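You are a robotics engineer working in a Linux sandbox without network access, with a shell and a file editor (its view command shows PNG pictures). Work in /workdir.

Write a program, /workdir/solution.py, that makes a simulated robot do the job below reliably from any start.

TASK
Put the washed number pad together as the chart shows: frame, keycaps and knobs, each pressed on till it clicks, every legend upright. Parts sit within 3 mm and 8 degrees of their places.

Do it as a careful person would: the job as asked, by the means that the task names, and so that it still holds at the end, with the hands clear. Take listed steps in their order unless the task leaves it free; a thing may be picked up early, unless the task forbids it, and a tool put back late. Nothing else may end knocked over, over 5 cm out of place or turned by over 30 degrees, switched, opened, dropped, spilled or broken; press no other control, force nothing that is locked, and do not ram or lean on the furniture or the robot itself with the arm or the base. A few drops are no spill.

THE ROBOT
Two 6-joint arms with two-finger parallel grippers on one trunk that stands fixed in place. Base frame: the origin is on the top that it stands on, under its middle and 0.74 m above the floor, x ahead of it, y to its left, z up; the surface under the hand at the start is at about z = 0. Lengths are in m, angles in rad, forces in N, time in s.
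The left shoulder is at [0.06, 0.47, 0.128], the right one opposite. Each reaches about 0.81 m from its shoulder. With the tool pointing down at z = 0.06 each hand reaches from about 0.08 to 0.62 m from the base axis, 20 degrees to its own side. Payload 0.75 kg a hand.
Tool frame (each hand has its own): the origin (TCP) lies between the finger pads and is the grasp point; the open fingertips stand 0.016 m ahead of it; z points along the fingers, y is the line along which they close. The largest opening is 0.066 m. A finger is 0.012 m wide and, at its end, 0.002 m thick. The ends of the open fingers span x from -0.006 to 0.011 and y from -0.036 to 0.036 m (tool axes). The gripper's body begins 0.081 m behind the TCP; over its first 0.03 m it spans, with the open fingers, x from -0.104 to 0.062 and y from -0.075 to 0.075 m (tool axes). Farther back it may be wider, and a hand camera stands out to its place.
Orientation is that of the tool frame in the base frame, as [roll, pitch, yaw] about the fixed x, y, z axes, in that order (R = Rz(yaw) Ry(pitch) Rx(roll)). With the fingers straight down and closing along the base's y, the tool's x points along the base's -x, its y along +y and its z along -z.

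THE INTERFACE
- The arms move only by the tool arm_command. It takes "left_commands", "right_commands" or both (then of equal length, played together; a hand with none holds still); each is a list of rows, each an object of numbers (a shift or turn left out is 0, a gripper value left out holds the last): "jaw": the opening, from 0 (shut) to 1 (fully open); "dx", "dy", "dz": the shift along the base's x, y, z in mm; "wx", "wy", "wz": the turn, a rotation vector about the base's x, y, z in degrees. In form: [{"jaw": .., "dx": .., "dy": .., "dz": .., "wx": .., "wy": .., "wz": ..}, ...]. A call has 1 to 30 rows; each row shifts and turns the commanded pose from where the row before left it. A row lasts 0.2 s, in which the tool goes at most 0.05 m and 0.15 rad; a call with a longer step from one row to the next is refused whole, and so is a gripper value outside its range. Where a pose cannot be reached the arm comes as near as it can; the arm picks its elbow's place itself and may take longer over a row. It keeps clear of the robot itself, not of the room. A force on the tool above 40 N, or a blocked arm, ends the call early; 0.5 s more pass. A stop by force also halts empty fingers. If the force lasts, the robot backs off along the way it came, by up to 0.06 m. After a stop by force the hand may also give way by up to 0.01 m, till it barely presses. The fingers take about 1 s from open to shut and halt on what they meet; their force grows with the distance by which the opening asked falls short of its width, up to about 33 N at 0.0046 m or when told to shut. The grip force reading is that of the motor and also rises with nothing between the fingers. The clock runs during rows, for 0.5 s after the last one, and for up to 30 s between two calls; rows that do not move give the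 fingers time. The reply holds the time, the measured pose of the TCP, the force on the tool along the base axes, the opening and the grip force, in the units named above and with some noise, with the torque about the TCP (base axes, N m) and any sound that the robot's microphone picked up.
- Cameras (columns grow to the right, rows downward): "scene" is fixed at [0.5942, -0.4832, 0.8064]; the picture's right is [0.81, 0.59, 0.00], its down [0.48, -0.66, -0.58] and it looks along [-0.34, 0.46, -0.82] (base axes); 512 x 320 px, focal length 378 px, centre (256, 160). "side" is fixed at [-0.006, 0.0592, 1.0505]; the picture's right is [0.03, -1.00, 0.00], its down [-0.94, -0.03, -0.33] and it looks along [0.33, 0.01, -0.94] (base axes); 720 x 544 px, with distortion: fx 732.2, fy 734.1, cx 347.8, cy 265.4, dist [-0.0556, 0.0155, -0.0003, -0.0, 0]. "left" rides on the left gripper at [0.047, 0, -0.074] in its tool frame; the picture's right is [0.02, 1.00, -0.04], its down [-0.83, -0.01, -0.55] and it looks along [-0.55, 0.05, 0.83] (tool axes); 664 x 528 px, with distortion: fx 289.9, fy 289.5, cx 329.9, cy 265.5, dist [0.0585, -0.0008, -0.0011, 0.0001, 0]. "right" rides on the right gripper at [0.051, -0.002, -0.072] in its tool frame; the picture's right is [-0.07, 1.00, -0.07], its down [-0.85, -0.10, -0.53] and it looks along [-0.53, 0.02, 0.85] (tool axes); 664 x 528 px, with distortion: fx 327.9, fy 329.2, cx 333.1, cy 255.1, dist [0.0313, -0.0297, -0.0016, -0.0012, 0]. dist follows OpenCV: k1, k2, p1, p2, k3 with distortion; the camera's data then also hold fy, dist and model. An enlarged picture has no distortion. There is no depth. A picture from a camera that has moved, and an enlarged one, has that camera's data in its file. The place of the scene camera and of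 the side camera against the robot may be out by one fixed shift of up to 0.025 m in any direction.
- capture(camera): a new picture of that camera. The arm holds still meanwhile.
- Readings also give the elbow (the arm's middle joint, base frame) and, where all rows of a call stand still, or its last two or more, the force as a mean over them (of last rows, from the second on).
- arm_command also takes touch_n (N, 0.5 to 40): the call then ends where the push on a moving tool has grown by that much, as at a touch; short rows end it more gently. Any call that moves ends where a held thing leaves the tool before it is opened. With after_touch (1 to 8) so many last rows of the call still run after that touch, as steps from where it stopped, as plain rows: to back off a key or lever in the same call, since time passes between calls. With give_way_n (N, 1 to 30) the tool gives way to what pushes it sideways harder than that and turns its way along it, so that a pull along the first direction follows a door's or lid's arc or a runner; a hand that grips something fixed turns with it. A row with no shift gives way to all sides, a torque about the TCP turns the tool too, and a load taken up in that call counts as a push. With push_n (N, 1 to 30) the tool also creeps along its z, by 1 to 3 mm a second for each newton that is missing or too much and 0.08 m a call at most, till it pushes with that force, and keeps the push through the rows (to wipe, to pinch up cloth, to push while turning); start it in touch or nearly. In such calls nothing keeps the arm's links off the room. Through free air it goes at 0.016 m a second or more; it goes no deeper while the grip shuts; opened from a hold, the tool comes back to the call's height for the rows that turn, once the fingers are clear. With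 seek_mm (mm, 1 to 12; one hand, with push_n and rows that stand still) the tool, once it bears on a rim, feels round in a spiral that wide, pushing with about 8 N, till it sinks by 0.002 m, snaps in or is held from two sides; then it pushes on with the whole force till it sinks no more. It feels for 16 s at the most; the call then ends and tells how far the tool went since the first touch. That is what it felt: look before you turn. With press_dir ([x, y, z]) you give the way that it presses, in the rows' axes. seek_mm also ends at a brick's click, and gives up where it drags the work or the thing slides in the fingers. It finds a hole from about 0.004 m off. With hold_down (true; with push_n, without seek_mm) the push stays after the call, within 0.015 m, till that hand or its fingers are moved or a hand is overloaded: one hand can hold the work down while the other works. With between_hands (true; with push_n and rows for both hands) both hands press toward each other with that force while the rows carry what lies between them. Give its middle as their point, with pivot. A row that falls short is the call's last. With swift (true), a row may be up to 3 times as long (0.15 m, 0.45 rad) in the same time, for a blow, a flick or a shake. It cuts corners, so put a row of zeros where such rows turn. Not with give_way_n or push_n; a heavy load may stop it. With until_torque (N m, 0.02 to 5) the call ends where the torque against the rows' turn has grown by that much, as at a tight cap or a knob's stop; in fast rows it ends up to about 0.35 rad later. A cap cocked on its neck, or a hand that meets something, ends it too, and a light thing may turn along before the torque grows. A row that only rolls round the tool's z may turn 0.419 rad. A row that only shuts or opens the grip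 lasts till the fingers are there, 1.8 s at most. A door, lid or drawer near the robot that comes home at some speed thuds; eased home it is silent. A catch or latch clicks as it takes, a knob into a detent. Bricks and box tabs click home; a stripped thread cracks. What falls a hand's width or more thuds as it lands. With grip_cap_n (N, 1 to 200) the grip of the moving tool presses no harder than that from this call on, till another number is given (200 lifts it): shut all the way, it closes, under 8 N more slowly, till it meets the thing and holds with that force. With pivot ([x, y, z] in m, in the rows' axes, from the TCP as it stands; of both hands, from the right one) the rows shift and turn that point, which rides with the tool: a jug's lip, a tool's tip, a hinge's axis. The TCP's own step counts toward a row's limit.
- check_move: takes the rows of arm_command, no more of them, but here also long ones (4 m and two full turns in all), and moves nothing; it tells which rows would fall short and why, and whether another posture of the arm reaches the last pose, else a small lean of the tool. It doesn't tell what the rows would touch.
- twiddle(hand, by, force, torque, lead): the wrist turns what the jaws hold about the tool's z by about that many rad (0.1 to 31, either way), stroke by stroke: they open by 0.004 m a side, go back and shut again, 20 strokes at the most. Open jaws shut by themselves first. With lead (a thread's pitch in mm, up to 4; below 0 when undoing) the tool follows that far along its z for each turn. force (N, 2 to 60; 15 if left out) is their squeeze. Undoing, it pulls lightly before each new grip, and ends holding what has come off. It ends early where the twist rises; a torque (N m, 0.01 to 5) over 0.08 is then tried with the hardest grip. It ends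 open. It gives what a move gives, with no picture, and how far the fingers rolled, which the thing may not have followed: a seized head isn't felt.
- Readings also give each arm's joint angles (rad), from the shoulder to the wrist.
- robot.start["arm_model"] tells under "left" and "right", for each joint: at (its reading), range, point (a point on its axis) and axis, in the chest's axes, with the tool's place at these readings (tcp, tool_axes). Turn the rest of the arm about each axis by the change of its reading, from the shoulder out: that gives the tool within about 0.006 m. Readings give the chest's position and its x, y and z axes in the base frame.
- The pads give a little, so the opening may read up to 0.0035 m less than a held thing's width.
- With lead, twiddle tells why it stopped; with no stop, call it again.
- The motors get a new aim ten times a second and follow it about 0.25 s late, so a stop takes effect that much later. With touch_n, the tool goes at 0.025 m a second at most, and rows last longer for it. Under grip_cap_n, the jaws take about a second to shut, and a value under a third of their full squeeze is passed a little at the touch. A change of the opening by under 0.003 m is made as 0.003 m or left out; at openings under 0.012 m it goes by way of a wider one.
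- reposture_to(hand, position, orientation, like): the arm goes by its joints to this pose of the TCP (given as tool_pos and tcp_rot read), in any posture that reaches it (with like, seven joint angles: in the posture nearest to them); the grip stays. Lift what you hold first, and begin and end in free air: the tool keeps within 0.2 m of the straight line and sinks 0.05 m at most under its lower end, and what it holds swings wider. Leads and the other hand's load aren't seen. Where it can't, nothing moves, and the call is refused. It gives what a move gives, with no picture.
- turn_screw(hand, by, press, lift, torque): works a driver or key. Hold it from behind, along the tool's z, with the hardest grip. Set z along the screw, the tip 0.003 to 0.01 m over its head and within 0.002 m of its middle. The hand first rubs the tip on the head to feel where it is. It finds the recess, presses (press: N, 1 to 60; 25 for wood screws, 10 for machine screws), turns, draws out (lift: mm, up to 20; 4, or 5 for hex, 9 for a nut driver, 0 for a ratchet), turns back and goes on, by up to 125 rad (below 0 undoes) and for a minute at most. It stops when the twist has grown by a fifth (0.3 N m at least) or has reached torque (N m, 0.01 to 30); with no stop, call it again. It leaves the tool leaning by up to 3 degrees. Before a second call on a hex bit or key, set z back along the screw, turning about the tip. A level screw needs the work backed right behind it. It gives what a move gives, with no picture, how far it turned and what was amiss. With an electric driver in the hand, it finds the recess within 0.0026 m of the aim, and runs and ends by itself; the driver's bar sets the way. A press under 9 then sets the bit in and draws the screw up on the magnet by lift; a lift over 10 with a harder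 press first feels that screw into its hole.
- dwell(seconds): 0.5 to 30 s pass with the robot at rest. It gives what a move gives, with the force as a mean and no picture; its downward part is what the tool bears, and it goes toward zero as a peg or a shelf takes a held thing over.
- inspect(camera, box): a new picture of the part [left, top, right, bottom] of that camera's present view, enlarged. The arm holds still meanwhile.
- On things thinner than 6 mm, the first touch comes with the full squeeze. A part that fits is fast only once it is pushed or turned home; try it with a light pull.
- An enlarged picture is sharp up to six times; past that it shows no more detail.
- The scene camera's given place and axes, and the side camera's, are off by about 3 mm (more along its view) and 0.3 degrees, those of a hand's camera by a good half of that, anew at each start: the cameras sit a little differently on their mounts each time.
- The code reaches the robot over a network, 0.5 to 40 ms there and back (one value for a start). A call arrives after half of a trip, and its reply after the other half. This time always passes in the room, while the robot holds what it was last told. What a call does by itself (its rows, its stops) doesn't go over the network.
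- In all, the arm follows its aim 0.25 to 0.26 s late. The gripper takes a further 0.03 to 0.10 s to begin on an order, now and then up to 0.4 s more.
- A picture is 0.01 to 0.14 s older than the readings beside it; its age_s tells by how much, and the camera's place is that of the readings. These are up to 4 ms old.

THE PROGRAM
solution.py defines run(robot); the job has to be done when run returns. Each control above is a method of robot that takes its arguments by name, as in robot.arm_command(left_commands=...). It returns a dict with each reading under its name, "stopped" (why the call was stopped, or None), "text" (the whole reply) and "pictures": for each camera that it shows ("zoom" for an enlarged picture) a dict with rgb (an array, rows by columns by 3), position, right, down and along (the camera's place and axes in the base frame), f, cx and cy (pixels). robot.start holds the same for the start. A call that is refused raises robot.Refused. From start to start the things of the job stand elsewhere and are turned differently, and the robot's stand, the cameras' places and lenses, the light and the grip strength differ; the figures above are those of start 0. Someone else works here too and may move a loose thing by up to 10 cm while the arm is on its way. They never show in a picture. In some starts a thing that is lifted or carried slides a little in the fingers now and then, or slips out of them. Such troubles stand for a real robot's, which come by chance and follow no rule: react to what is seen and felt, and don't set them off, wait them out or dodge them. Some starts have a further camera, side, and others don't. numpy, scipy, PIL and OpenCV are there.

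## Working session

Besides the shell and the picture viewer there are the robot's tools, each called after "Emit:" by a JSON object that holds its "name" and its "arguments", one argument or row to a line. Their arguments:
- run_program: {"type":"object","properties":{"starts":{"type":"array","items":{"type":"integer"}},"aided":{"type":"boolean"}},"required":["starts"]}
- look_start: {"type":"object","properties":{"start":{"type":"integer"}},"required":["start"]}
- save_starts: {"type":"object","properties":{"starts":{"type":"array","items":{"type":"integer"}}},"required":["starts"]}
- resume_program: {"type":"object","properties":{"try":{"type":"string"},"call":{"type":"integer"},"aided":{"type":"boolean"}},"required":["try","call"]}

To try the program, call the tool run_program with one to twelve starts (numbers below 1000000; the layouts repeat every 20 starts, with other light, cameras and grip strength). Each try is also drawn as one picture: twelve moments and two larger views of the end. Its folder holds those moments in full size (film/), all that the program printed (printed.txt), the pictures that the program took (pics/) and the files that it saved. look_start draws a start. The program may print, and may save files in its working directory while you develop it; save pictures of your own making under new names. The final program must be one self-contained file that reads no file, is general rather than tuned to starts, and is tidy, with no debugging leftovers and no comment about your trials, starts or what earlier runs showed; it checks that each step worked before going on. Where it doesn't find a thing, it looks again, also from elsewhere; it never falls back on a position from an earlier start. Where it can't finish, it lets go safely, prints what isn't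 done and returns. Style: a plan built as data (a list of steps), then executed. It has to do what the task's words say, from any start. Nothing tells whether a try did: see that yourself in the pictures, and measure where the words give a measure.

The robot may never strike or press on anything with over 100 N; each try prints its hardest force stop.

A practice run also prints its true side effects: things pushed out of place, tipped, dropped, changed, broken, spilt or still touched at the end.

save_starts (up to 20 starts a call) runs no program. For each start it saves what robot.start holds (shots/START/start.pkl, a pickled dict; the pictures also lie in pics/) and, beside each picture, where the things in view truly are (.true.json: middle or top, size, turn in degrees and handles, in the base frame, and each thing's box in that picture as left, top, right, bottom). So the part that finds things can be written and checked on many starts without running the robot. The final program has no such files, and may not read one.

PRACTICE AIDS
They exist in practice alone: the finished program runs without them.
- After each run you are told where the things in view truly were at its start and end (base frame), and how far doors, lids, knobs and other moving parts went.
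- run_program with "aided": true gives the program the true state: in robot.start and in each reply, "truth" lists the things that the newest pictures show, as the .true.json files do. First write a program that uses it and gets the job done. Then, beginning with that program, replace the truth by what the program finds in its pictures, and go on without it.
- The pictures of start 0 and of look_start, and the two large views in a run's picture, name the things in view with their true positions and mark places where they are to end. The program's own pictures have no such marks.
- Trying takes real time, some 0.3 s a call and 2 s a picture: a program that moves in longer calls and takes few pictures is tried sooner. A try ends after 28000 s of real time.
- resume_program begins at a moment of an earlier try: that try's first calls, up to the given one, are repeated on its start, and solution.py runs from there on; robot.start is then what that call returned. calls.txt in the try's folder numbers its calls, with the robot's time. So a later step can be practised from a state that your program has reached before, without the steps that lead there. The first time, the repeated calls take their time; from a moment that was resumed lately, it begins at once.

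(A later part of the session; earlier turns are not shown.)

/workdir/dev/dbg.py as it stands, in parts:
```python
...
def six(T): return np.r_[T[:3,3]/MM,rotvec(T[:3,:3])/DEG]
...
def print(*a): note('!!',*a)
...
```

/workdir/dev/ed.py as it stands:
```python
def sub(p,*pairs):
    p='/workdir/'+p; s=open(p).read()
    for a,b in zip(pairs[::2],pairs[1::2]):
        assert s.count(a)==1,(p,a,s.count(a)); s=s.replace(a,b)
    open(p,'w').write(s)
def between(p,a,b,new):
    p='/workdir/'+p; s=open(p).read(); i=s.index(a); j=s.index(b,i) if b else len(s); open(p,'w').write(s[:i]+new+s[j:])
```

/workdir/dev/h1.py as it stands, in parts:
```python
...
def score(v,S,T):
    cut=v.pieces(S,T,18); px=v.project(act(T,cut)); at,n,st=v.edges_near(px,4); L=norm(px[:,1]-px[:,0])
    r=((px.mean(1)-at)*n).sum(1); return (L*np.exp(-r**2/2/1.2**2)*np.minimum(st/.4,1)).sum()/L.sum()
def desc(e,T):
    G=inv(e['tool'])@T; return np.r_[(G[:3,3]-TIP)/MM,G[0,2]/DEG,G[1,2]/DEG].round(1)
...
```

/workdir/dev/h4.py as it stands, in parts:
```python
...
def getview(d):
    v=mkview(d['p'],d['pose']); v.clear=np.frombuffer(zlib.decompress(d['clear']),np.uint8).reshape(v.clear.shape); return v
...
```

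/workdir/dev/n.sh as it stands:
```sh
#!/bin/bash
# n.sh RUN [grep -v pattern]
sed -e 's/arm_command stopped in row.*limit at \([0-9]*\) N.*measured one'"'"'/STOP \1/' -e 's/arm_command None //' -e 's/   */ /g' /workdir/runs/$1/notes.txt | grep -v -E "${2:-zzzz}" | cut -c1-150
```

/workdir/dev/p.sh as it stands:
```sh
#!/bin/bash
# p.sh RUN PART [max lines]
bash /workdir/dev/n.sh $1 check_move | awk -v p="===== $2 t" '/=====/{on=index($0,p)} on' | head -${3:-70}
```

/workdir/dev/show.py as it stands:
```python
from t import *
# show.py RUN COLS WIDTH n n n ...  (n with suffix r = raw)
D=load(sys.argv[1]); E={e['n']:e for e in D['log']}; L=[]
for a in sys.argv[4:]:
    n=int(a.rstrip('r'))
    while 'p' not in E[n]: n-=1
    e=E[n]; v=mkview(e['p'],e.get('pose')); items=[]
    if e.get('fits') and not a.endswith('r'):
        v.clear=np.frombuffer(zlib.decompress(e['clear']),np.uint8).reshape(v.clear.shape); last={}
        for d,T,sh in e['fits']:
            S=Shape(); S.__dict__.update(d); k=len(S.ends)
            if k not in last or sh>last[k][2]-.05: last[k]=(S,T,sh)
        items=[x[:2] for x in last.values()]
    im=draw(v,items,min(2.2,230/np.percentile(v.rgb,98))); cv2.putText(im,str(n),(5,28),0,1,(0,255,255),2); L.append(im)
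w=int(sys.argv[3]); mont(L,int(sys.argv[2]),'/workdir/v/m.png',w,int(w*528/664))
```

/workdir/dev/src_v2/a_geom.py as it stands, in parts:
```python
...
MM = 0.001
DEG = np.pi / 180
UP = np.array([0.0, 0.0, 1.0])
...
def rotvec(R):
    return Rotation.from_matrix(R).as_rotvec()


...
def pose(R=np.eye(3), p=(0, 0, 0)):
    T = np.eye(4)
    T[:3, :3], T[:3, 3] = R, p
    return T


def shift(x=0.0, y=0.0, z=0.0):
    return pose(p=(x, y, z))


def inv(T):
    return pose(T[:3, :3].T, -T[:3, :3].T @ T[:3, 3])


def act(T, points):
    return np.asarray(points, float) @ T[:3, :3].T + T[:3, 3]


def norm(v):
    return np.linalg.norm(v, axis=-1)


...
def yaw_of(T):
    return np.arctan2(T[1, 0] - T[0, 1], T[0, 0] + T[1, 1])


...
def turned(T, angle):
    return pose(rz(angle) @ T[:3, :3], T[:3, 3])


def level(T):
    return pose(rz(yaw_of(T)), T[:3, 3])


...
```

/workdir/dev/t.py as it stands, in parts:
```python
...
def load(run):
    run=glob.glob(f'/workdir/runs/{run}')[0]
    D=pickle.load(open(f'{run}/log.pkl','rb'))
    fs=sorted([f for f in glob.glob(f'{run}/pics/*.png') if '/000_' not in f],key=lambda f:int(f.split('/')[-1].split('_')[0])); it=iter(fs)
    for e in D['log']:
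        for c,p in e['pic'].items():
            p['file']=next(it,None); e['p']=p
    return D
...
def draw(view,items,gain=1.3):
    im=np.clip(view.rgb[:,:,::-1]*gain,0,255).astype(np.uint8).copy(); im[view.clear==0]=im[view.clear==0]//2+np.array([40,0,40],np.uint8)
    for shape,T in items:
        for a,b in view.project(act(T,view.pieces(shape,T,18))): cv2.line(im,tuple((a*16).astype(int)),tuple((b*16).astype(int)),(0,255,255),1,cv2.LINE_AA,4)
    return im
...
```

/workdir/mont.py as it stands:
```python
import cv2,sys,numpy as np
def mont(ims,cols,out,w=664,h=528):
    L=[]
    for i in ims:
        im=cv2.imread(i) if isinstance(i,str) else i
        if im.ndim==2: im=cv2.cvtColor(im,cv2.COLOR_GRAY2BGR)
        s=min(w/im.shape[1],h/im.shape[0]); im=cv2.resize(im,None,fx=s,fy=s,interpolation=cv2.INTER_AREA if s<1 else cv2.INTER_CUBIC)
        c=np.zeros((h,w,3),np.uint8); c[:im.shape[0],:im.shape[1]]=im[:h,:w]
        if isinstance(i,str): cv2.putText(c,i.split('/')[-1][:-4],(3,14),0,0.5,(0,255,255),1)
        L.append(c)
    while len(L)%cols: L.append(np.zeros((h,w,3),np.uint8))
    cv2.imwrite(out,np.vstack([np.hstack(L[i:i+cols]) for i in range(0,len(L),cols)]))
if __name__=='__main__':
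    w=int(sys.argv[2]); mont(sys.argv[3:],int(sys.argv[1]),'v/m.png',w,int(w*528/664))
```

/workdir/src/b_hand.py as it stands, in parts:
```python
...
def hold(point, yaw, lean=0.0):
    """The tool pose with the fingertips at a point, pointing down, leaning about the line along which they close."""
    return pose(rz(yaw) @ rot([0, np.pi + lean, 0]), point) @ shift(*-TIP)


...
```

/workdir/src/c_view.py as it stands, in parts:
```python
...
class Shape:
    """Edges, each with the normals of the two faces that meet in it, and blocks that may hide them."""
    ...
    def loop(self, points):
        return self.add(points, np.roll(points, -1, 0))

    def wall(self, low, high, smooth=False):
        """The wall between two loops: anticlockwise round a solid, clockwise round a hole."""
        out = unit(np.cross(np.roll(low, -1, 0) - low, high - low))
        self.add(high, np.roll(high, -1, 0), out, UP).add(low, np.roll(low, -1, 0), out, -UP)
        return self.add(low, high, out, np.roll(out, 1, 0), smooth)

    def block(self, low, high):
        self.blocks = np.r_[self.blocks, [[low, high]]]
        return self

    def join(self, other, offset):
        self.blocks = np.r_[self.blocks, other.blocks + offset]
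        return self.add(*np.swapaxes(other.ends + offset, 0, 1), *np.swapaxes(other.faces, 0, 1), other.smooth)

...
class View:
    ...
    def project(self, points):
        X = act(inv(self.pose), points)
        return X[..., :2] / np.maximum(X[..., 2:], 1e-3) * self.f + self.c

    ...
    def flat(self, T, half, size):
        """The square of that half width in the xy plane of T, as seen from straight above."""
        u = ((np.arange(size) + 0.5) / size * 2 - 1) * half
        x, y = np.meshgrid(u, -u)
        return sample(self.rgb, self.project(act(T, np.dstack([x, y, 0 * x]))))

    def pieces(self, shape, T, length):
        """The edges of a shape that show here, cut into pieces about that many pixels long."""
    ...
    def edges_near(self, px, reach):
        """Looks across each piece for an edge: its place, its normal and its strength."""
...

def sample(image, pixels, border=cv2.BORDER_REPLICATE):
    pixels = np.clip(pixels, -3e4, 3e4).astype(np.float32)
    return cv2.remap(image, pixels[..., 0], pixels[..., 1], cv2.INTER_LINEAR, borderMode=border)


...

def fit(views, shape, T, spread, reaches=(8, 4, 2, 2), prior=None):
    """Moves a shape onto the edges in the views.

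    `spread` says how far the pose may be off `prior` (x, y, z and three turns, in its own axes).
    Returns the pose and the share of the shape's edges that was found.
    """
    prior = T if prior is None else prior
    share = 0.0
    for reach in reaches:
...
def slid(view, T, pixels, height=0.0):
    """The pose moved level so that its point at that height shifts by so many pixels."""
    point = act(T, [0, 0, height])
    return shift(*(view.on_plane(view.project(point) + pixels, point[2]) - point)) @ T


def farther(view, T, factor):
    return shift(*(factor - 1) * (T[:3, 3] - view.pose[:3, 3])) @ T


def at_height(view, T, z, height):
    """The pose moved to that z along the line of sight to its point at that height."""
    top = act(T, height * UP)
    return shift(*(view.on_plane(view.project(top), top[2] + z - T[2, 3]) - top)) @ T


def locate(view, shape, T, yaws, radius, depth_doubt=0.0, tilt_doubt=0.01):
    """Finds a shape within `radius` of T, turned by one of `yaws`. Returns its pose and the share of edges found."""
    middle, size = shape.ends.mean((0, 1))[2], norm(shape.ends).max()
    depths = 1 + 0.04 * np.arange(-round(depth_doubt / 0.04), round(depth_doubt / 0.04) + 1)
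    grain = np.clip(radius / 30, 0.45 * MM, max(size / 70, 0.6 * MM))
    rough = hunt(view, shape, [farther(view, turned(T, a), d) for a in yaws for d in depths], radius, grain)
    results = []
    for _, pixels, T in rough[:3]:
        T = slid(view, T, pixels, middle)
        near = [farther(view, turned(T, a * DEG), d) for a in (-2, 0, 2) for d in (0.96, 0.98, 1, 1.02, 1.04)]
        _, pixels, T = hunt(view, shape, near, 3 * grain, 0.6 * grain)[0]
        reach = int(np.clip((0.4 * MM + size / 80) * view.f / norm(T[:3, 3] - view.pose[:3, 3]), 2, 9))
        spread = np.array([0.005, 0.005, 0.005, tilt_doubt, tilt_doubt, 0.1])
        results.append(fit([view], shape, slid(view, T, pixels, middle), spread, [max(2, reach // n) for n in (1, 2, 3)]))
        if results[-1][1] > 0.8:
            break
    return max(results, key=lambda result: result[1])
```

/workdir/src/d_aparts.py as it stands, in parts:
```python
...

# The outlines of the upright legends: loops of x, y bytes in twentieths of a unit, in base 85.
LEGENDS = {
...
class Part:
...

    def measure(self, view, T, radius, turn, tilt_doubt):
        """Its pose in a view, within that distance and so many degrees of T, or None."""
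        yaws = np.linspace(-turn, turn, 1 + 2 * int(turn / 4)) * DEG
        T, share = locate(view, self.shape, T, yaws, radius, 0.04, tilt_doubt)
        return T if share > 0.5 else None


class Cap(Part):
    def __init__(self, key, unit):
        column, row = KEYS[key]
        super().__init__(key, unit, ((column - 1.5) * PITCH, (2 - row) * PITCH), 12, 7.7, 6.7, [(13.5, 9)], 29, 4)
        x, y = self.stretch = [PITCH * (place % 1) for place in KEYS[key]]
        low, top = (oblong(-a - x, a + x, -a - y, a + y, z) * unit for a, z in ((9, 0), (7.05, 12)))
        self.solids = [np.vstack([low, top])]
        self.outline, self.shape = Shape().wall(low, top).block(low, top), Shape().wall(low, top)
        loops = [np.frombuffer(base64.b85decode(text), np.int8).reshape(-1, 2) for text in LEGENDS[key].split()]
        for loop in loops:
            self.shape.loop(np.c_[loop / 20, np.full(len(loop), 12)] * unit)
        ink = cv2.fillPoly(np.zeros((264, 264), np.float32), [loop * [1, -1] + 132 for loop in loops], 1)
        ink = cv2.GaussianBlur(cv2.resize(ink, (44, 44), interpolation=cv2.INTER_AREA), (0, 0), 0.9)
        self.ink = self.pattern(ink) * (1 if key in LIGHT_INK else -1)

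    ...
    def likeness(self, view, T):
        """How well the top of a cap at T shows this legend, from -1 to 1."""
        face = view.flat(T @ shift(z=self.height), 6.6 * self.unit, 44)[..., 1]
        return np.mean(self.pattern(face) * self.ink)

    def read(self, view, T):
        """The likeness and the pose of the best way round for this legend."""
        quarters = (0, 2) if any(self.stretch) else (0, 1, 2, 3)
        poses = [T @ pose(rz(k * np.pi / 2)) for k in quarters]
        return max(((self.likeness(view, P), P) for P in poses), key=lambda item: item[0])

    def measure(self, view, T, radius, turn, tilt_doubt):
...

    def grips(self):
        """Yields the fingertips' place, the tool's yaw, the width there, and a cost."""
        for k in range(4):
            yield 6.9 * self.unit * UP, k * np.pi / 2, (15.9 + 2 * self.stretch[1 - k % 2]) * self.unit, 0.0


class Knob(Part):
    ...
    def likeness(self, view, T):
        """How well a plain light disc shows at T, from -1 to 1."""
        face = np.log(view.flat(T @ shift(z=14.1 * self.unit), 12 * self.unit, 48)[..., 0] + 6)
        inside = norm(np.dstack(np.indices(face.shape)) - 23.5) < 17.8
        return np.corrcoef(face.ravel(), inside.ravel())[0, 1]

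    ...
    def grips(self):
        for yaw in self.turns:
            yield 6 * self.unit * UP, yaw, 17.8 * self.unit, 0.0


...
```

```bash
cd /workdir/dev && python3 - <<'E'
from ed import *
sub('src/d_aparts.py',"for a, z in ((9, 0), (7.05, 12)))","for a, z in ((9.04, 0), (7.08, 12)))",
"np.c_[loop / 20, np.full(len(loop), 12)]","np.c_[loop / 19.8, np.full(len(loop), 12.45)]",
"view.flat(T @ shift(z=self.height), 6.6 * self.unit, 44)","view.flat(T @ shift(z=12.45 * self.unit), 132 / 19.8 * self.unit, 44)",
"loops of x, y bytes in twentieths of a unit","loops of x, y bytes, 19.8 to the unit")
between('src/d_aparts.py','''    def measure(self, view, T, radius, turn, tilt_doubt):
        yaws = np.linspace(-turn, turn, 1 + 2 * int(turn / 5)) * DEG''','''    def grips(self):
        """Yields''','''    def measure(self, view, T, radius, turn, tilt_doubt):
        yaws, found = np.linspace(-turn, turn, 1 + 2 * int(turn / 5)) * DEG, []
        for shape in (self.outline, self.shape):
            _, rough = self.read(view, locate(view, shape, T, yaws, radius, 0.04, tilt_doubt)[0])
            found += [fit([view], self.shape, farther(view, rough, factor, self.height), doubts(tilt_doubt), (10, 6, 4, 3))
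                      for factor in (0.98, 1.02)]
        seen, share = max(found, key=lambda result: result[1])
        return seen if share > 0.6 and self.likeness(view, seen) > 0.62 else None

''')
sub('src/c_view.py','''def farther(view, T, factor):
    return shift(*(factor - 1) * (T[:3, 3] - view.pose[:3, 3])) @ T
''','''def farther(view, T, factor, height):
    return shift(*(factor - 1) * (act(T, height * UP) - view.pose[:3, 3])) @ T
''',"turned(T, a), d) for","turned(T, a), d, middle) for","turned(T, a * DEG), d) for","turned(T, a * DEG), d, middle) for",
'''        spread = np.array([0.005, 0.005, 0.005, tilt_doubt, tilt_doubt, 0.1])
        results.append(fit([view], shape, slid(view, T, pixels, middle), spread, [max(2, reach // n) for n in (1, 2, 3)]))
''','''        reaches = [max(2, reach // n) for n in (1, 2, 3)]
        results.append(fit([view], shape, slid(view, T, pixels, middle), doubts(tilt_doubt), reaches))
''','''def fit(views,''','''def doubts(tilt):
    return np.array([0.005, 0.005, 0.005, tilt, tilt, 0.1])


def fit(views,''')
E
cat > h7.py <<'E'
from h4 import *
data=pickle.load(open('caps.pkl','rb')); LE=np.array([0, 10, -10, 18, -18, 26, -26, 35, -35, 45, -45]); caps={}; prev=None; R=[]; t0=time.time()
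for d in data:
    if d['kind']!='hand': continue
    C=caps.setdefault((d['key'],d['u']),Cap(d['key'],d['u'])); v=getview(d)
    G=inv(d['T'])@d['tool']; g=min((hold(pt+abs(np.sin(l*DEG))*.004*UP,yaw,l*DEG) for pt,yaw,_,_ in C.grips() for l in LE),key=lambda g:norm(rotvec((inv(g)@G)[:3,:3])))
    P=C.measure(v,d['tool']@inv(g),.006,8,float(sys.argv[1]))
    if P is None: print(d['run'],d['n'],d['key'],'None',desc(d,d['T'])); continue
    s=score(v,C.shape,P); x=desc(d,P); pair=prev and prev[0]==(d['run'],d['key']); R.append(np.r_[x-prev[1],s] if pair else np.full(6,np.nan))
    if s<.62 or pair and abs(x-prev[1])[:3].max()>.9: print(d['run'],d['n'],d['key'],'%.2f'%s,x,prev[1] if pair else '')
    prev=((d['run'],d['key']),x)
print(np.nanpercentile(abs(np.array(R)),[50,90],axis=0),time.time()-t0)
E
python3 h7.py 0.02
```

```text
016_start1 539 5 0.62 [-1.3 -0.5  8.9  1.6  1.3] [ 0.4 -0.2  6.7 -0.5 -0.1]
016_start1 931 - 0.75 [ 0.1  0.3  6.5 -3.2 -0.4] [-1.1  0.3  8.3 -1.  -0.6]
016_start1 1057 - None [ 1.   0.2  5.4 -0.1 -0. ]
016_start1 1093 + None [1.5 0.4 3.6 0.2 0.1]
016_start2 263 x 0.68 [ 0.7 -0.1  6.6 -2.8  1.3] [ 1.  -0.2  5.6 -2.6  2.8]
016_start2 643 Del 0.73 [-1.2 -0.2  5.6  7.2  1.1] [-2.4  0.2  6.9  9.5 -0.2]
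016_start2 654 Del 0.78 [-2.5  0.2  7.   9.5 -0.1] [-1.2 -0.2  5.6  7.2  1.1]
016_start2 688 - 0.76 [ 0.5 -0.2  5.6  0.4  1.5] [ 0.1 -0.2  6.6 -2.4  1.8]
016_start3 400 8 0.69 [-0.9  0.3  6.8 -2.6 -1.3] [-0.5 -0.   5.4  0.2 -0.1]
016_start5 227 / 0.78 [ 0.1 -0.1  8.  -2.1  0.7] [-0.1 -0.1  5.8 -2.4  1.6]
016_start5 414 4 0.61 [ 0.1 -0.   5.5 -2.1 -0.3] [ 0.  -0.   5.2  0.4 -0.2]
016_start5 569 2 None [ -0.5  -0.    2.5 -10.1   0.4]
016_start5 583 2 0.66 [-2.   0.2  5.3 -9.8 -0.9] [ -0.3  -0.1   2.7 -10.1   0.8]
016_start6 334 x 0.65 [  1.5  -0.1   6.8 -11.6   0.9] [ 0.9 -0.3  2.8  9.5  3.9]
016_start6 635 2 0.61 [-2.4  0.1  8.6 -0.1  1.5] [-0.6  0.2  6.1 -0.7  0. ]
016_start6 764 - 0.68 [-0.4  0.   7.7 -1.   0.2] [ 0.5  0.   6.6 -2.4  0.2]
016_start6 782 - 0.82 [ 0.5 -0.   6.7 -2.5  0.2] [-0.4  0.   7.7 -1.   0.2]
016_start6 785 - 0.71 [ 1.1 -0.3  5.  -1.7  1.2] [ 0.5 -0.   6.7 -2.5  0.2]
016_start6 807 - 0.83 [ 0.5 -0.   6.7 -2.6  0.6] [ 1.1 -0.3  5.  -1.7  1.2]
016_start18 245 x None [ 0.6  0.4  6.2 -0.1  0. ]
016_start18 589 3 0.79 [ 0.3 -0.2  7.8 -0.4 -0. ] [ 0.4 -0.3  6.7 -0.3  0.9]
016_start18 787 - 0.79 [-2.   0.5 14.   0.8 -1.3] [ 0.3  0.1  7.3 -2.7 -0. ]
016_start18 815 + None [-0.5 -0.1  7.5 -2.3 -0.5]
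015_start10 262 x 0.61 [  1.7   0.1   5.5 -12.2   1. ] [  1.6   0.2   5.7 -11.    0.5]
015_start10 292 - 0.76 [-0.3 -0.4  4.4  1.2  0.6] [ 1.  -0.3  4.4 -3.8  0.1]
015_start10 647 3 0.65 [-2.7  0.2  8.   1.2  1.9] [-1.5  0.1  6.7 -0.1  2.1]
015_start10 660 3 0.78 [-1.6 -0.   7.  -0.3  3.4] [-2.7  0.2  8.   1.2  1.9]
015_start10 850 0 0.65 [-2.4  0.4  8.5  2.  -0.8] [-0.1  0.1  5.8 -1.3 -0.1]
015_start10 1038 Del 0.63 [ 0.  -0.2  8.6  7.6 -1.3] [ 0.5  0.2  4.8 -1.1 -0.8]
015_start17 217 / 0.81 [ 0.6 -0.1  4.6  0.6 -0.2] [ 0.4  0.1  5.7 -2.6 -0.7]
015_start17 277 - None [-1.7  0.5  9.2 -0.1 -0. ]
015_start17 432 4 0.82 [ 0.5 -0.1  6.3  1.2 -0.5] [ 0.3  0.   7.2 -2.  -0.8]
[[0.1   0.    0.1   0.2   0.15  0.779]
 [0.4   0.1   1.    2.13  0.7   0.849]] 95.36310958862305
```

```bash
cd /workdir/dev && cat > h8.py <<'E'
from h4 import *
data=pickle.load(open('caps.pkl','rb')); LE=np.array([0, 10, -10, 18, -18, 26, -26, 35, -35, 45, -45]); L=[]
for a in sys.argv[1:]:
    r,n=a.split(':'); d=[d for d in data if d['run']==r and d['n']==int(n)][0]
    C=Cap(d['key'],d['u']); v=getview(d)
    G=inv(d['T'])@d['tool']; g=min((hold(pt+abs(np.sin(l*DEG))*.004*UP,yaw,l*DEG) for pt,yaw,_,_ in C.grips() for l in LE),key=lambda g:norm(rotvec((inv(g)@G)[:3,:3])))
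    P=C.measure(v,d['tool']@inv(g),.006,8,.02); c=v.project(act(d['T'],[0,0,.007]))
    L.append(cv2.getRectSubPix(draw(v,[] if P is None else [(C.shape,P)],1.6),(380,420),tuple(map(float,c))))
mont(L,5,'/workdir/v/m.png',380,420)
E
python3 h8.py 016_start1:539 016_start1:1057 016_start1:1093 016_start5:569 016_start6:635 016_start18:245 016_start18:787 016_start18:815 015_start10:647 016_start3:400
```

```text
(no output)
```

View /workdir/v/m.png

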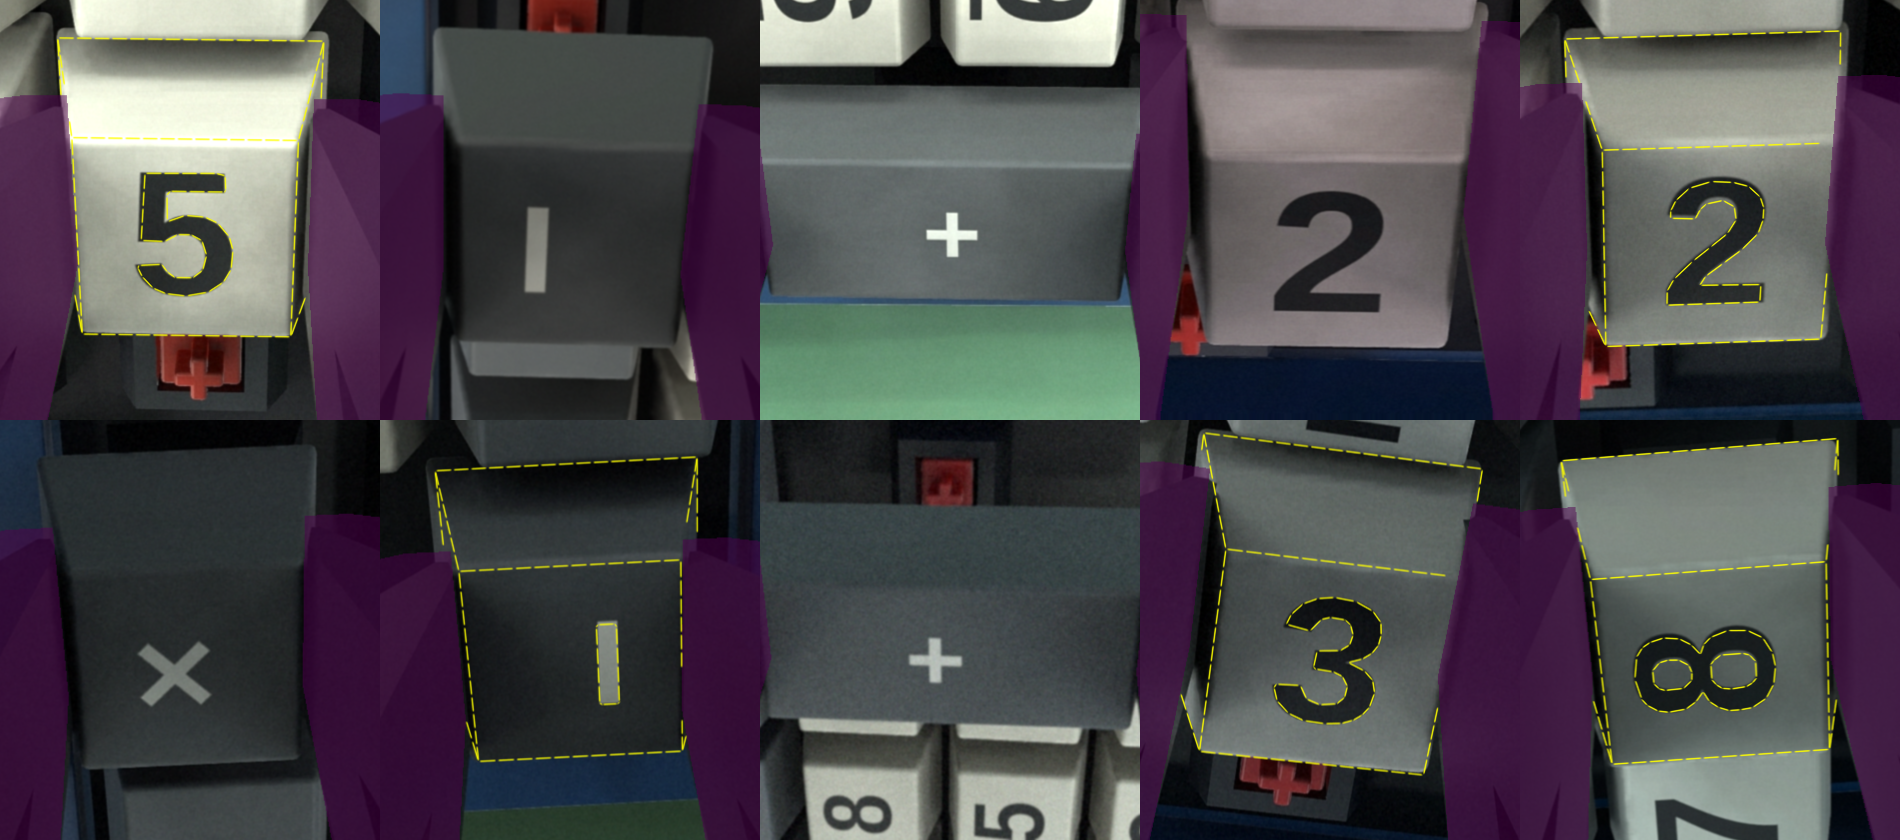

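```bash
cd /workdir/dev && python3 - <<'E'
from ed import *
between('src/d_aparts.py','''        yaws, found = np.linspace(-turn, turn, 1 + 2 * int(turn / 5)) * DEG, []''','''    def grips(self):
        """Yields''','''        """The legend tells the line of sight; the edges then tell how far along it the cap is."""
        yaws = np.linspace(-turn, turn, 1 + 2 * int(turn / 5)) * DEG
        _, rough = max((self.read(view, locate(view, shape, T, yaws, radius, 0.04, tilt_doubt)[0])
                        for shape in (self.outline, self.shape, self.legend)), key=lambda reading: reading[0])
        rough, _ = fit([view], self.legend, rough, doubts(0.001), (6, 3))
        rough = at_height(view, rough, T[2, 3], self.height)
        poses = [fit([view], self.shape, farther(view, rough, factor, self.height), doubts(tilt_doubt), (4, 3))[0]
                 for factor in np.linspace(0.94, 1.06, 9)]
        seen = max(poses, key=lambda P: view.agreement(self.shape, P))
        return seen if view.agreement(self.shape, seen) > 0.3 and self.likeness(view, seen) > 0.7 else None

''')
sub('src/d_aparts.py','''        self.outline, self.shape = Shape().wall(low, top).block(low, top), Shape().wall(low, top)
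''','''        self.outline, self.legend = Shape().wall(low, top).block(low, top), Shape()
''','''            self.shape.loop(np.c_[loop / 19.8, np.full(len(loop), 12.45)] * unit)
''','''            self.legend.loop(np.c_[loop / 19.8, np.full(len(loop), 12.45)] * unit)
        self.shape = Shape().wall(low, top).join(self.legend, 0)
''')
sub('src/c_view.py','''

def sample(''','''
    def agreement(self, shape, T):
        """How closely and plainly the shape's edges show, from 0 to 1."""
        px = self.project(act(T, self.pieces(shape, T, 18)))
        if not len(px):
            return 0.0
        at, _, strength = self.edges_near(px, 3)
        return np.average(np.exp(-norm(px.mean(1) - at) ** 2 / 2) * strength ** 2 / (strength ** 2 + 0.1),
                          weights=norm(px[:, 1] - px[:, 0]))


def sample(''')
sub('dev/h7.py','s=score(v,C.shape,P)','s=v.agreement(C.shape,P)','s<.62','s<.4','[50,90]','[5,50,90]')
E
python3 h7.py 0.003 > a.txt & python3 h7.py 0.01 > b.txt; wait; cat a.txt; tail -4 b.txt; wc -l b.txt
```

```text
016_start1 931 - 0.61 [ 0.2  0.2  5.6  0.  -0.1] [-1.2  0.2  8.3 -0.5  0.1]
016_start5 227 / 0.61 [-0.3  0.1  8.7  0.   0.1] [-0.  -0.1  5.3  0.   0.2]
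016_start6 334 x 0.64 [ 1.3 -0.1  6.8 -9.6  0.2] [0.9 0.6 2.7 9.7 0. ]
016_start18 589 3 0.74 [ 0.3 -0.2  7.7 -0.2 -0. ] [ 0.4 -0.2  6.7 -0.1  0.3]
016_start18 787 - 0.62 [ 0.5  0.1 10.2  0.1  0. ] [ 0.4  0.1  6.6  0.3 -0.1]
015_start10 647 3 0.48 [-2.6  0.6  8.2  0.2  0.1] [-1.5  0.4  6.6 -0.   0.2]
015_start10 660 3 0.51 [-1.5  0.6  6.9 -0.   0.2] [-2.6  0.6  8.2  0.2  0.1]
015_start10 1038 Del 0.40 [ 2.3 -0.5  7.4  0.2 -0.2] [ 0.6  0.1  4.5 -0.2 -0.4]
015_start17 543 1 0.43 [  1.1   0.3   8.1 -17.4   0. ] [  1.8   0.    6.7 -17.6  -0.2]
[[0.    0.    0.    0.    0.    0.578]
 [0.    0.    0.1   0.1   0.1   0.695]
 [0.2   0.1   0.3   0.27  0.2   0.785]] 128.44220185279846
015_start10 1038 Del 0.41 [ 3.2 -0.7  5.4  1.3  0. ] [ 0.5  0.2  4.6 -0.4 -0.8]
[[0.    0.    0.    0.    0.    0.6  ]
 [0.    0.    0.1   0.2   0.1   0.721]
 [0.2   0.1   0.47  0.7   0.4   0.795]] 125.03282570838928
14 b.txt
```

```bash
cd /workdir/dev && python3 - <<'E'
from ed import *
between('src/d_aparts.py','''        yaws = np.linspace(-turn, turn, 1 + 2 * int(turn / 5)) * DEG
        _, rough''','''        seen = max(poses''','''        yaws, poses = np.linspace(-turn, turn, 1 + 2 * int(turn / 5)) * DEG, []
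        for shape in (self.outline, self.shape, self.legend):
            _, rough = self.read(view, locate(view, shape, T, yaws, radius, 0.04, tilt_doubt)[0])
            rough = at_height(view, fit([view], self.legend, rough, doubts(0.001), (6, 3))[0], T[2, 3], self.height)
            poses += [fit([view], self.shape, farther(view, rough, factor, self.height), doubts(tilt_doubt), (4, 3))[0]
                      for factor in np.linspace(0.94, 1.06, 7)]
''')
sub('src/d_aparts.py','seen) > 0.3 and','seen) > 0.4 and')
E
cat > h9.py <<'E'
from h4 import *
data=pickle.load(open('caps.pkl','rb')); caps={}; R=[]; rng=np.random.default_rng(0)
for d in data:
    if d['kind']=='hand' or (d['key'] not in '/x-+08' and rng.random()<.6): continue
    C=caps.setdefault((d['key'],d['u']),Cap(d['key'],d['u'])); v=getview(d); T=level(d['T'])
    k=rng.choice((0,2) if any(C.stretch) else (0,1,2,3))
    P=C.measure(v,shift(*rng.uniform(-.003,.003,3))@turned(T,k*np.pi/2+rng.uniform(-.1,.1)),.01,10,.01)
    if P is None: print(d['run'],d['n'],d['key'],'None',d['share']); continue
    x=six(inv(T)@P) if 0 else np.r_[(P-T)[:3,3]/MM,yaw_of(inv(T)@P)/DEG]; s=v.agreement(C.shape,P); R.append(np.r_[x,s,C.likeness(v,P)])
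    if s<.55 or abs(x).max()>3.5: print(d['run'],d['n'],d['key'],d['kind'],'%.2f'%s,x.round(1))
print(np.percentile(R,[2,50,98],axis=0))
E
python3 h7.py 0.01 > a.txt & python3 h9.py; wait; cat a.txt
```

```text
016_start1 235 x None 0.027690301061659706
016_start2 732 Enter None 0.092665789682796
016_start3 530 4 None 0.44647863152284617
016_start6 230 x None 0.08316709765598392
016_start7 568 5 None 0.3628619335593594
016_start7 575 5 None 0.44211632126576395
016_start14 406 8 None 0.0
016_start18 705 - None 0.2540996871103856
[[-0.256 -0.39  -1.073 -0.172  0.623  0.899]
 [ 0.003  0.01  -0.531  0.002  0.785  0.958]
 [ 0.306  0.28   0.107  0.208  0.93   0.973]]
016_start1 931 - 0.69 [ 0.1  0.3  6.5 -3.1 -0.5] [-1.1  0.2  8.4 -1.  -0. ]
016_start1 1093 + None [1.5 0.4 3.6 0.2 0.1]
016_start5 227 / 0.70 [ 0.1 -0.1  8.1 -2.1  0.7] [-0.  -0.1  5.7 -2.4  1.5]
016_start6 334 x 0.65 [ 1.2 -0.1  6.7 -9.1  0.3] [-0.6 -0.1  7.   9.7  0.2]
016_start14 998 + 0.87 [-0.8  0.   4.6  0.5  0. ] [-1.  -0.   5.6 -2.5  0.1]
016_start18 589 3 0.74 [ 0.3 -0.2  7.7 -0.4 -0. ] [ 0.4 -0.3  6.7 -0.2  0.8]
016_start18 787 - 0.63 [ 0.4  0.1 10.2  0.6  0.1] [ 0.3  0.1  7.2 -2.6 -0.1]
015_start10 663 3 0.64 [ 0.3  0.1  4.6 -2.3  2.1] [-1.7  0.4  7.1 -0.   1.5]
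015_start10 1038 Del 0.48 [ 1.8 -0.5  7.   3.9 -0.2] [ 0.5  0.2  4.5 -0.3 -0.7]
015_start17 245 x 0.59 [-0.3  0.3  7.9 -2.9 -1.8] [ 0.4 -0.1  5.6  0.3 -0.2]
015_start17 277 - 0.59 [ 0.1  0.2  6.5  0.4 -0.3] [-0.2  0.1  7.7 -2.7  0.6]
[[0.    0.    0.    0.    0.    0.608]
 [0.    0.    0.1   0.2   0.1   0.724]
 [0.1   0.1   0.5   0.96  0.5   0.795]] 159.99350905418396
```

```bash
cd /workdir/dev && bash p.sh 016_start1 - 34; bash p.sh 016_start1 Enter 10; bash p.sh 016_start1 "left knob" 48 | cut -c1-100; bash p.sh 016_start12 frame 12;  bash p.sh 016_start12 / 10
```

```text
[789] ===== - t 96.23
[789] choose left at [462.6 147.3 -7.0] pt [0.0 0.0 6.8] lean 0 cost 0.00 1.27 None
[794] see True [2.0 2.3 2.4 -0.2 0.1 0.1] share 0.81
[800] settle [-2.2 0.4 -1.1] -> [-0.6 -0.9 -0.8] [-0.9 -0.7 -0.4] 4
[801] gap 0.00 14.50
[806] see True [0.8 0.3 -0.5 -0.1 0.0 0.2] share 0.61
[807] pad True [0.1 0.0 0.8 0.2 -0.1 0.0] share 0.85
[809] see True [0.0 -0.0 -0.1 -0.1 0.0 -0.0] share 0.71
[810] pad True [0.3 0.3 0.4 0.0 -0.1 0.1] share 0.87
[818] settle [-2.5 1.1 -4.4] -> [-1.3 2.6 -4.7] [-0.2 -0.5 -0.2] 8
[820] bear 4 [4.5 -0.1 3.1] F [-8.8 0.3 9.3]
[821] bear 9 [4.4 -0.0 2.9] F [-14.4 -0.2 12.1]
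[822] pressed [7.7 0.4 7.2] F [-22.3 -0.9 -3.2] drift [-0.3 -0.6 0.9 0.2 -0.8 -0.1]
[827] see True [0.2 0.1 -0.5 -0.1 0.3 -0.2] share 0.69
[828] pad True [-0.4 -0.5 -0.4 -0.0 0.1 -0.5] share 0.82
[830] see True [0.0 0.0 -0.1 -0.0 0.1 -0.0] share 0.74
[831] pad True [1.3 -1.0 0.2 -0.2 -0.3 0.3] share 0.91
[839] settle [-0.5 2.0 -6.5] -> [-2.3 3.0 -7.5] [0.6 0.5 0.7] 8
[841] bear 4 [2.2 1.4 2.2] F [6.5 0.3 11.5]
[842] bear 9 [2.2 1.4 2.2] F [4.0 0.0 15.3]
[843] pressed [3.7 2.0 4.8] F [-19.0 0.8 -3.7] drift [-0.3 -0.6 0.9 0.6 -0.8 -0.5]
[848] see True [-0.0 -0.0 0.1 -0.1 -0.1 0.1] share 0.71
[849] pad True [-1.3 1.0 -0.5 0.2 0.3 -0.3] share 0.85
[851] see True [0.1 -0.0 -0.1 -0.0 -0.1 -0.1] share 0.73
[852] pad True [0.6 0.2 0.2 0.0 -0.1 0.1] share 0.90
[860] settle [0.5 3.0 -7.2] -> [-2.9 1.9 -6.6] [0.7 0.5 0.5] 8
[862] bear 4 [4.3 1.0 2.4] F [-1.9 0.1 12.3]
[863] bear 9 [4.2 1.2 2.5] F [-5.8 0.8 15.0]
[864] pressed [5.5 0.2 3.6] F [-18.0 0.4 -2.7] drift [-0.3 -0.5 0.9 0.3 -0.8 -0.4]
[869] see True [0.0 -0.0 -0.0 0.1 -0.2 0.3] share 0.74
[870] pad True [-0.4 -0.5 -0.1 -0.1 0.1 -0.1] share 0.83
[872] see True [0.0 0.0 -0.1 -0.0 -0.0 -0.2] share 0.75
[873] pad True [0.0 0.7 0.3 0.1 -0.0 0.0] share 0.85
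[881] settle [-3.4 2.7 -14.2] -> [-2.5 3.6 -7.6] [1.1 0.9 0.2] 8
[1147] ===== Enter t 116.30
[1147] choose left at [411.4 179.3 -7.0] pt [0.0 0.0 8.0] lean -18 cost 0.72 4.95 None
[1152] see True [4.8 -2.8 2.4 -0.1 0.0 0.5] share 0.84
[1159] settle [-3.0 3.9 1.2] -> [-5.8 3.7 -5.1] [-0.6 -0.8 0.5] 5
[1159] !! the fingers don't get down beside Enter
[1161] choose left at [416.5 181.6 -4.6] pt [0.0 0.0 8.0] lean -18 cost 0.72 4.95 None
[1164] see True [-0.3 -0.1 -0.2 0.1 -0.1 -0.2] share 0.97
[1171] settle [-3.7 3.0 0.9] -> [-5.8 4.6 -5.7] [-0.9 -0.8 0.5] 5
[1171] !! the fingers don't get down beside Enter
[1173] choose left at [416.5 181.3 -4.8] pt [0.0 0.0 8.0] lean -18 cost 0.72 4.95 None
[1197] ===== left knob t 117.38
[1197] choose left at [295.0 165.2 -7.0] pt [0.0 0.0 5.9] lean 0 cost 0.00 2.81 None
[1200] see True [3.0 3.7 0.0 0.0 0.0 0.0] share 0.69
[1207] settle [-2.5 1.5 -0.6] -> [0.3 -0.4 1.0] [-0.7 -0.6 0.2] 5
[1208] gap 0.00 16.40
[1214] see False [0.0 0.0 0.0 0.0 0.0 0.0] share 0.75
[1214] !! left knob isn't in the hand as it should be
[1220] bear 2 [1.9 1.0 -1.3] F [-0.6 0.2 8.6]
[1221] pressed [3.7 0.7 -0.2] F [1.7 -0.1 0.6] drift [-0.1 -0.6 0.9 -1.0 0.2 -0.2]
[1222] gap 19.90 20.40
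[1225] see True [1.0 -5.6 2.1 0.0 0.0 0.0] share 0.63
[1225] choose left at [365.4 118.1 -5.0] pt [0.0 0.0 5.9] lean 0 cost 0.00 2.81 None
[1228] see True [-0.4 -0.1 0.0 0.0 0.0 0.0] share 0.72
[1235] settle [-1.4 3.1 1.1] -> [-1.1 1.4 -1.6] [-1.1 -1.0 0.6] 5
[1236] gap 0.00 16.40
[1242] see True [0.6 -0.6 -1.1 0.0 0.0 0.0] share 0.75
[1243] pad True [1.3 -0.6 1.1 0.0 -0.7 0.3] share 0.87
[1245] see True [-0.0 0.0 -0.0 0.0 0.0 0.0] share 0.76
[1246] pad True [0.8 -0.2 1.6 0.0 -0.1 0.0] share 0.89
[1254] settle [-1.2 -1.2 0.3] -> [-1.6 0.3 -1.0] [-0.0 -0.4 0.1] 8
[1256] bear 4 [1.6 3.6 4.8] F [5.5 0.1 15.4]
[1257] pressed [1.7 3.2 4.6] F [0.6 -1.4 1.7] drift [-0.3 -0.6 0.9 0.7 0.7 -0.8]
[1262] see False [0.0 0.0 0.0 0.0 0.0 0.0] share 0.66
[1262] !! left knob isn't in the hand as it should be
[1268] bear 2 [1.2 2.0 2.2] F [-5.8 0.6 13.7]
[1269] pressed [1.3 1.7 2.0] F [6.1 -1.6 5.0] drift [-0.3 -0.6 0.9 -0.3 0.8 -0.7]
[1270] gap 19.70 19.10
[1273] see True [0.7 0.7 0.0 0.0 0.0 0.0] share 0.66
[1273] choose left at [360.7 120.7 -7.0] pt [0.0 0.0 5.9] lean 0 cost 0.00 2.81 None
[1276] see True [-0.2 -0.0 0.0 0.0 0.0 0.0] share 0.69
[1279] settle [0.0 1.3 -0.0] -> [0.0 0.6 0.7] [0.2 0.1 0.3] 1
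[1280] gap 0.00 16.00
[1286] see False [0.0 0.0 0.0 0.0 0.0 0.0] share 0.80
[1286] !! left knob isn't in the hand as it should be
[1292] bear 2 [1.1 1.1 -0.6] F [4.6 -0.4 10.4]
[1293] pressed [1.3 0.9 -0.6] F [-10.0 -1.3 0.5] drift [-0.0 -0.6 0.9 -1.0 0.3 0.0]
[1294] gap 19.50 19.90
[1297] see True [0.9 -1.4 -0.0 0.0 0.0 0.0] share 0.69
[1297] choose left at [361.4 119.2 -7.0] pt [0.0 0.0 5.9] lean 0 cost 0.00 2.89 None
[1300] see True [-0.0 0.7 -0.0 0.0 0.0 0.0] share 0.66
[1305] settle [-0.8 -0.6 1.0] -> [-0.4 0.0 -0.3] [-0.5 -0.7 0.2] 3
[1306] gap 0.00 16.20
[1312] see True [0.4 -1.1 2.6 0.0 0.0 0.0] share 0.72
[1313] pad True [-1.1 0.2 -1.6 0.2 0.4 -0.2] share 0.86
[1315] see True [0.0 -0.0 0.1 0.0 0.0 0.0] share 0.75
[1316] pad True [0.4 -0.1 1.2 -0.1 0.0 0.1] share 0.90
[1324] settle [-3.0 -0.3 0.7] -> [-3.4 0.2 -1.7] [-0.4 -0.3 0.2] 8
[1326] bear 4 [3.9 4.3 5.6] F [4.0 1.7 14.2]
[116] ===== frame t 49.45
[116] choose left at [332.0 140.0 -7.2] pt [-42.1 -26.7 1.5] lean 0 cost 0.00 inf [180.0 -20.0]
[122] see True [7.3 1.5 -5.1 -0.1 0.0 -1.6] share 0.61
[129] settle [-0.2 1.7 -11.4] -> [-2.6 3.1 -11.9] [1.6 1.3 -0.0] 5
[129] !! the fingers don't get down beside frame
[131] choose left at [330.5 147.3 -12.3] pt [42.1 -26.7 1.5] lean 0 cost 0.00 inf [200.0 -20.0]
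[134] see True [6.9 -3.1 9.6 0.1 -0.1 1.0] share 0.87
[139] settle [0.2 0.3 -1.0] -> [0.1 -0.2 -0.3] [-0.4 -0.4 0.2] 3
[140] gap 0.00 7.80
[147] bear 2 [0.7 -1.2 6.9] F [-7.9 -0.1 14.8]
[148] pressed [0.8 -0.9 7.2] F [-8.5 -0.2 0.2] drift [0.0 0.2 -0.2 -0.2 0.3 0.0]
[149] gap 12.20 11.80
[230] ===== / t 59.28
[233] choose left at [234.4 369.3 -7.2] pt [0.0 0.0 6.6] lean 0 cost 0.00 inf [220.0 0.0]
[236] see False [0.0 0.0 0.0 0.0 0.0 0.0] share 0.33
[236] !! / isn't where it was
[300] stock missing ['4'] s 0.95
[300] choose left at [234.9 369.6 -7.2] pt [0.0 0.0 6.6] lean 0 cost 0.00 inf [220.0 0.0]
[305] see False [0.0 0.0 0.0 0.0 0.0 0.0] share 0.31
[305] !! / isn't where it was
[369] stock missing ['4'] s 0.95
[369] choose left at [234.0 369.1 -7.2] pt [0.0 0.0 6.6] lean 0 cost 0.00 inf [220.0 0.0]
```

```bash
cd /workdir/dev && free -m; cat /sys/fs/cgroup/memory.max /sys/fs/cgroup/memory.events 2>/dev/null; ls ../runs/016_start1/film; python3 - <<'E'
from t import *
for s in (1,2,3,5,6,7,12,14,18):
    D=load('016_start%d'%s); r=[e['room'] for e in D['log'] if 'room' in e][0]
    print(s,None if r['chart'] is None else (r['chart'][:3,3],yaw_of(r['chart'])/DEG),r['chart_width'])
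J=json.load(open(glob.glob('/workdir/shots/1/pics/*scene*.true.json')[0])); J=J if isinstance(J,list) else J.get('things',J)
print([t['name'] for t in J])
E
grep -h cal ../runs/016_start*/notes.txt | grep -v check_move | cut -c1-150; python3 show.py 016_start1 3 560 810r 1152r 1246r
```

```text
               total        used        free      shared  buff/cache   available
Mem:            3984         368        3170          13         680        3616
Swap:              0           0           0
00_0s.png
01_51s.png
02_102s.png
03_196s.png
04_303s.png
05_482s.png
06_746s.png
07_923s.png
08_1138s.png
09_1399s.png
10_1721s.png
11_2058s.png
1 (array([ 0.547,  0.045, -0.007]), np.float64(-3.5000000000000004)) 0.43080353543415745
2 (array([ 0.433,  0.037, -0.006]), np.float64(-4.0)) 0.4029816430286315
3 (array([ 0.535, -0.054, -0.007]), np.float64(-3.5000000000000004)) 0.41276989906714623
5 (array([ 0.554, -0.139, -0.007]), np.float64(-5.0)) 0.41156613339277276
6 (array([ 0.555,  0.014, -0.004]), np.float64(4.5)) 0.40123687939313024
7 (array([ 0.517, -0.034, -0.009]), np.float64(-5.0)) 0.41758905241803285
12 (array([ 0.525, -0.072, -0.007]), np.float64(-4.0)) 0.40097675923246884
14 (array([ 0.436,  0.092, -0.006]), np.float64(10.0)) 0.4061706447542983
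18 (array([ 0.401,  0.113, -0.006]), np.float64(3.5000000000000004)) 0.42679606068593273
['number pad', 'top frame', 'num lock keycap', 'divide keycap', 'times keycap', 'minus keycap', 'seven keycap', 'eight keycap', 'nine keycap', 'plus keycap', 'four keycap', 'five keycap', 'six keycap', 'one keycap', 'two keycap', 'three keycap']
[115] cal [0.9 -0.4 -0.1 -2.4 -2.2 -3.9 -1.0 0.1 0.1 2.0 -1.9 2.6] [9.2 -17.8 9.8] 5.86 1.07 n 11 rms [1.4 1.0 1.7 2.3 2.2 0.6]
[116] cal [0.0 0.0 0.0 0.0 0.0 0.0 -0.0 -0.3 -0.4 1.0 -1.8 5.3] [17.8 -4.0 11.6] -5.11 -1.57 n 6 rms [1.0 0.5 0.6 1.7 1.7 0.6]
[116] cal [-0.0 -0.8 0.1 -1.7 0.2 2.7 -1.1 -0.1 0.0 4.0 -0.2 -3.9] [-3.3 -11.6 -6.2] -2.52 3.30 n 10 rms [1.0 1.2 0.9 1.8 1.7 0.6]
[115] cal [-0.0 0.4 -0.0 -0.0 -0.1 1.2 0.7 0.6 -0.2 -1.8 -1.0 3.5] [-3.8 12.2 -7.2] -3.13 1.63 n 12 rms [1.4 1.0 1.1 2.4 1.9 0.4]
[115] cal [0.1 -0.1 0.4 -1.6 -1.1 0.7 -0.1 -0.1 0.3 0.1 -0.2 -3.6] [12.5 -6.5 12.3] -1.31 -3.10 n 12 rms [1.9 1.2 1.2 1.5 2.0 0.4]
[115] cal [0.1 -0.0 0.1 0.2 -2.0 0.2 -1.5 -0.0 0.1 3.4 -2.4 -2.2] [5.9 22.3 11.0] 0.56 -2.01 n 10 rms [1.2 1.7 2.4 2.1 1.7 0.9]
[115] cal [-0.0 -0.3 0.4 0.6 0.0 -1.7 -1.1 -0.4 0.0 1.6 0.4 -1.6] [-0.3 10.5 12.1] 0.95 -2.80 n 12 rms [1.3 1.5 1.0 2.2 1.1 0.7]
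[115] cal [-0.8 0.2 0.0 0.1 -2.1 -2.6 -2.8 -0.2 0.1 4.4 2.4 -1.6] [21.5 3.8 -11.9] 1.66 5.04 n 12 rms [1.0 1.0 1.3 1.8 1.8 0.6]
[115] cal [1.4 -0.2 0.1 -1.1 1.1 1.0 -1.5 -0.6 0.1 5.1 -2.5 -0.3] [-32.6 -12.3 7.0] -0.28 1.56 n 11 rms [1.1 1.6 2.4 1.5 2.5 0.7]
```

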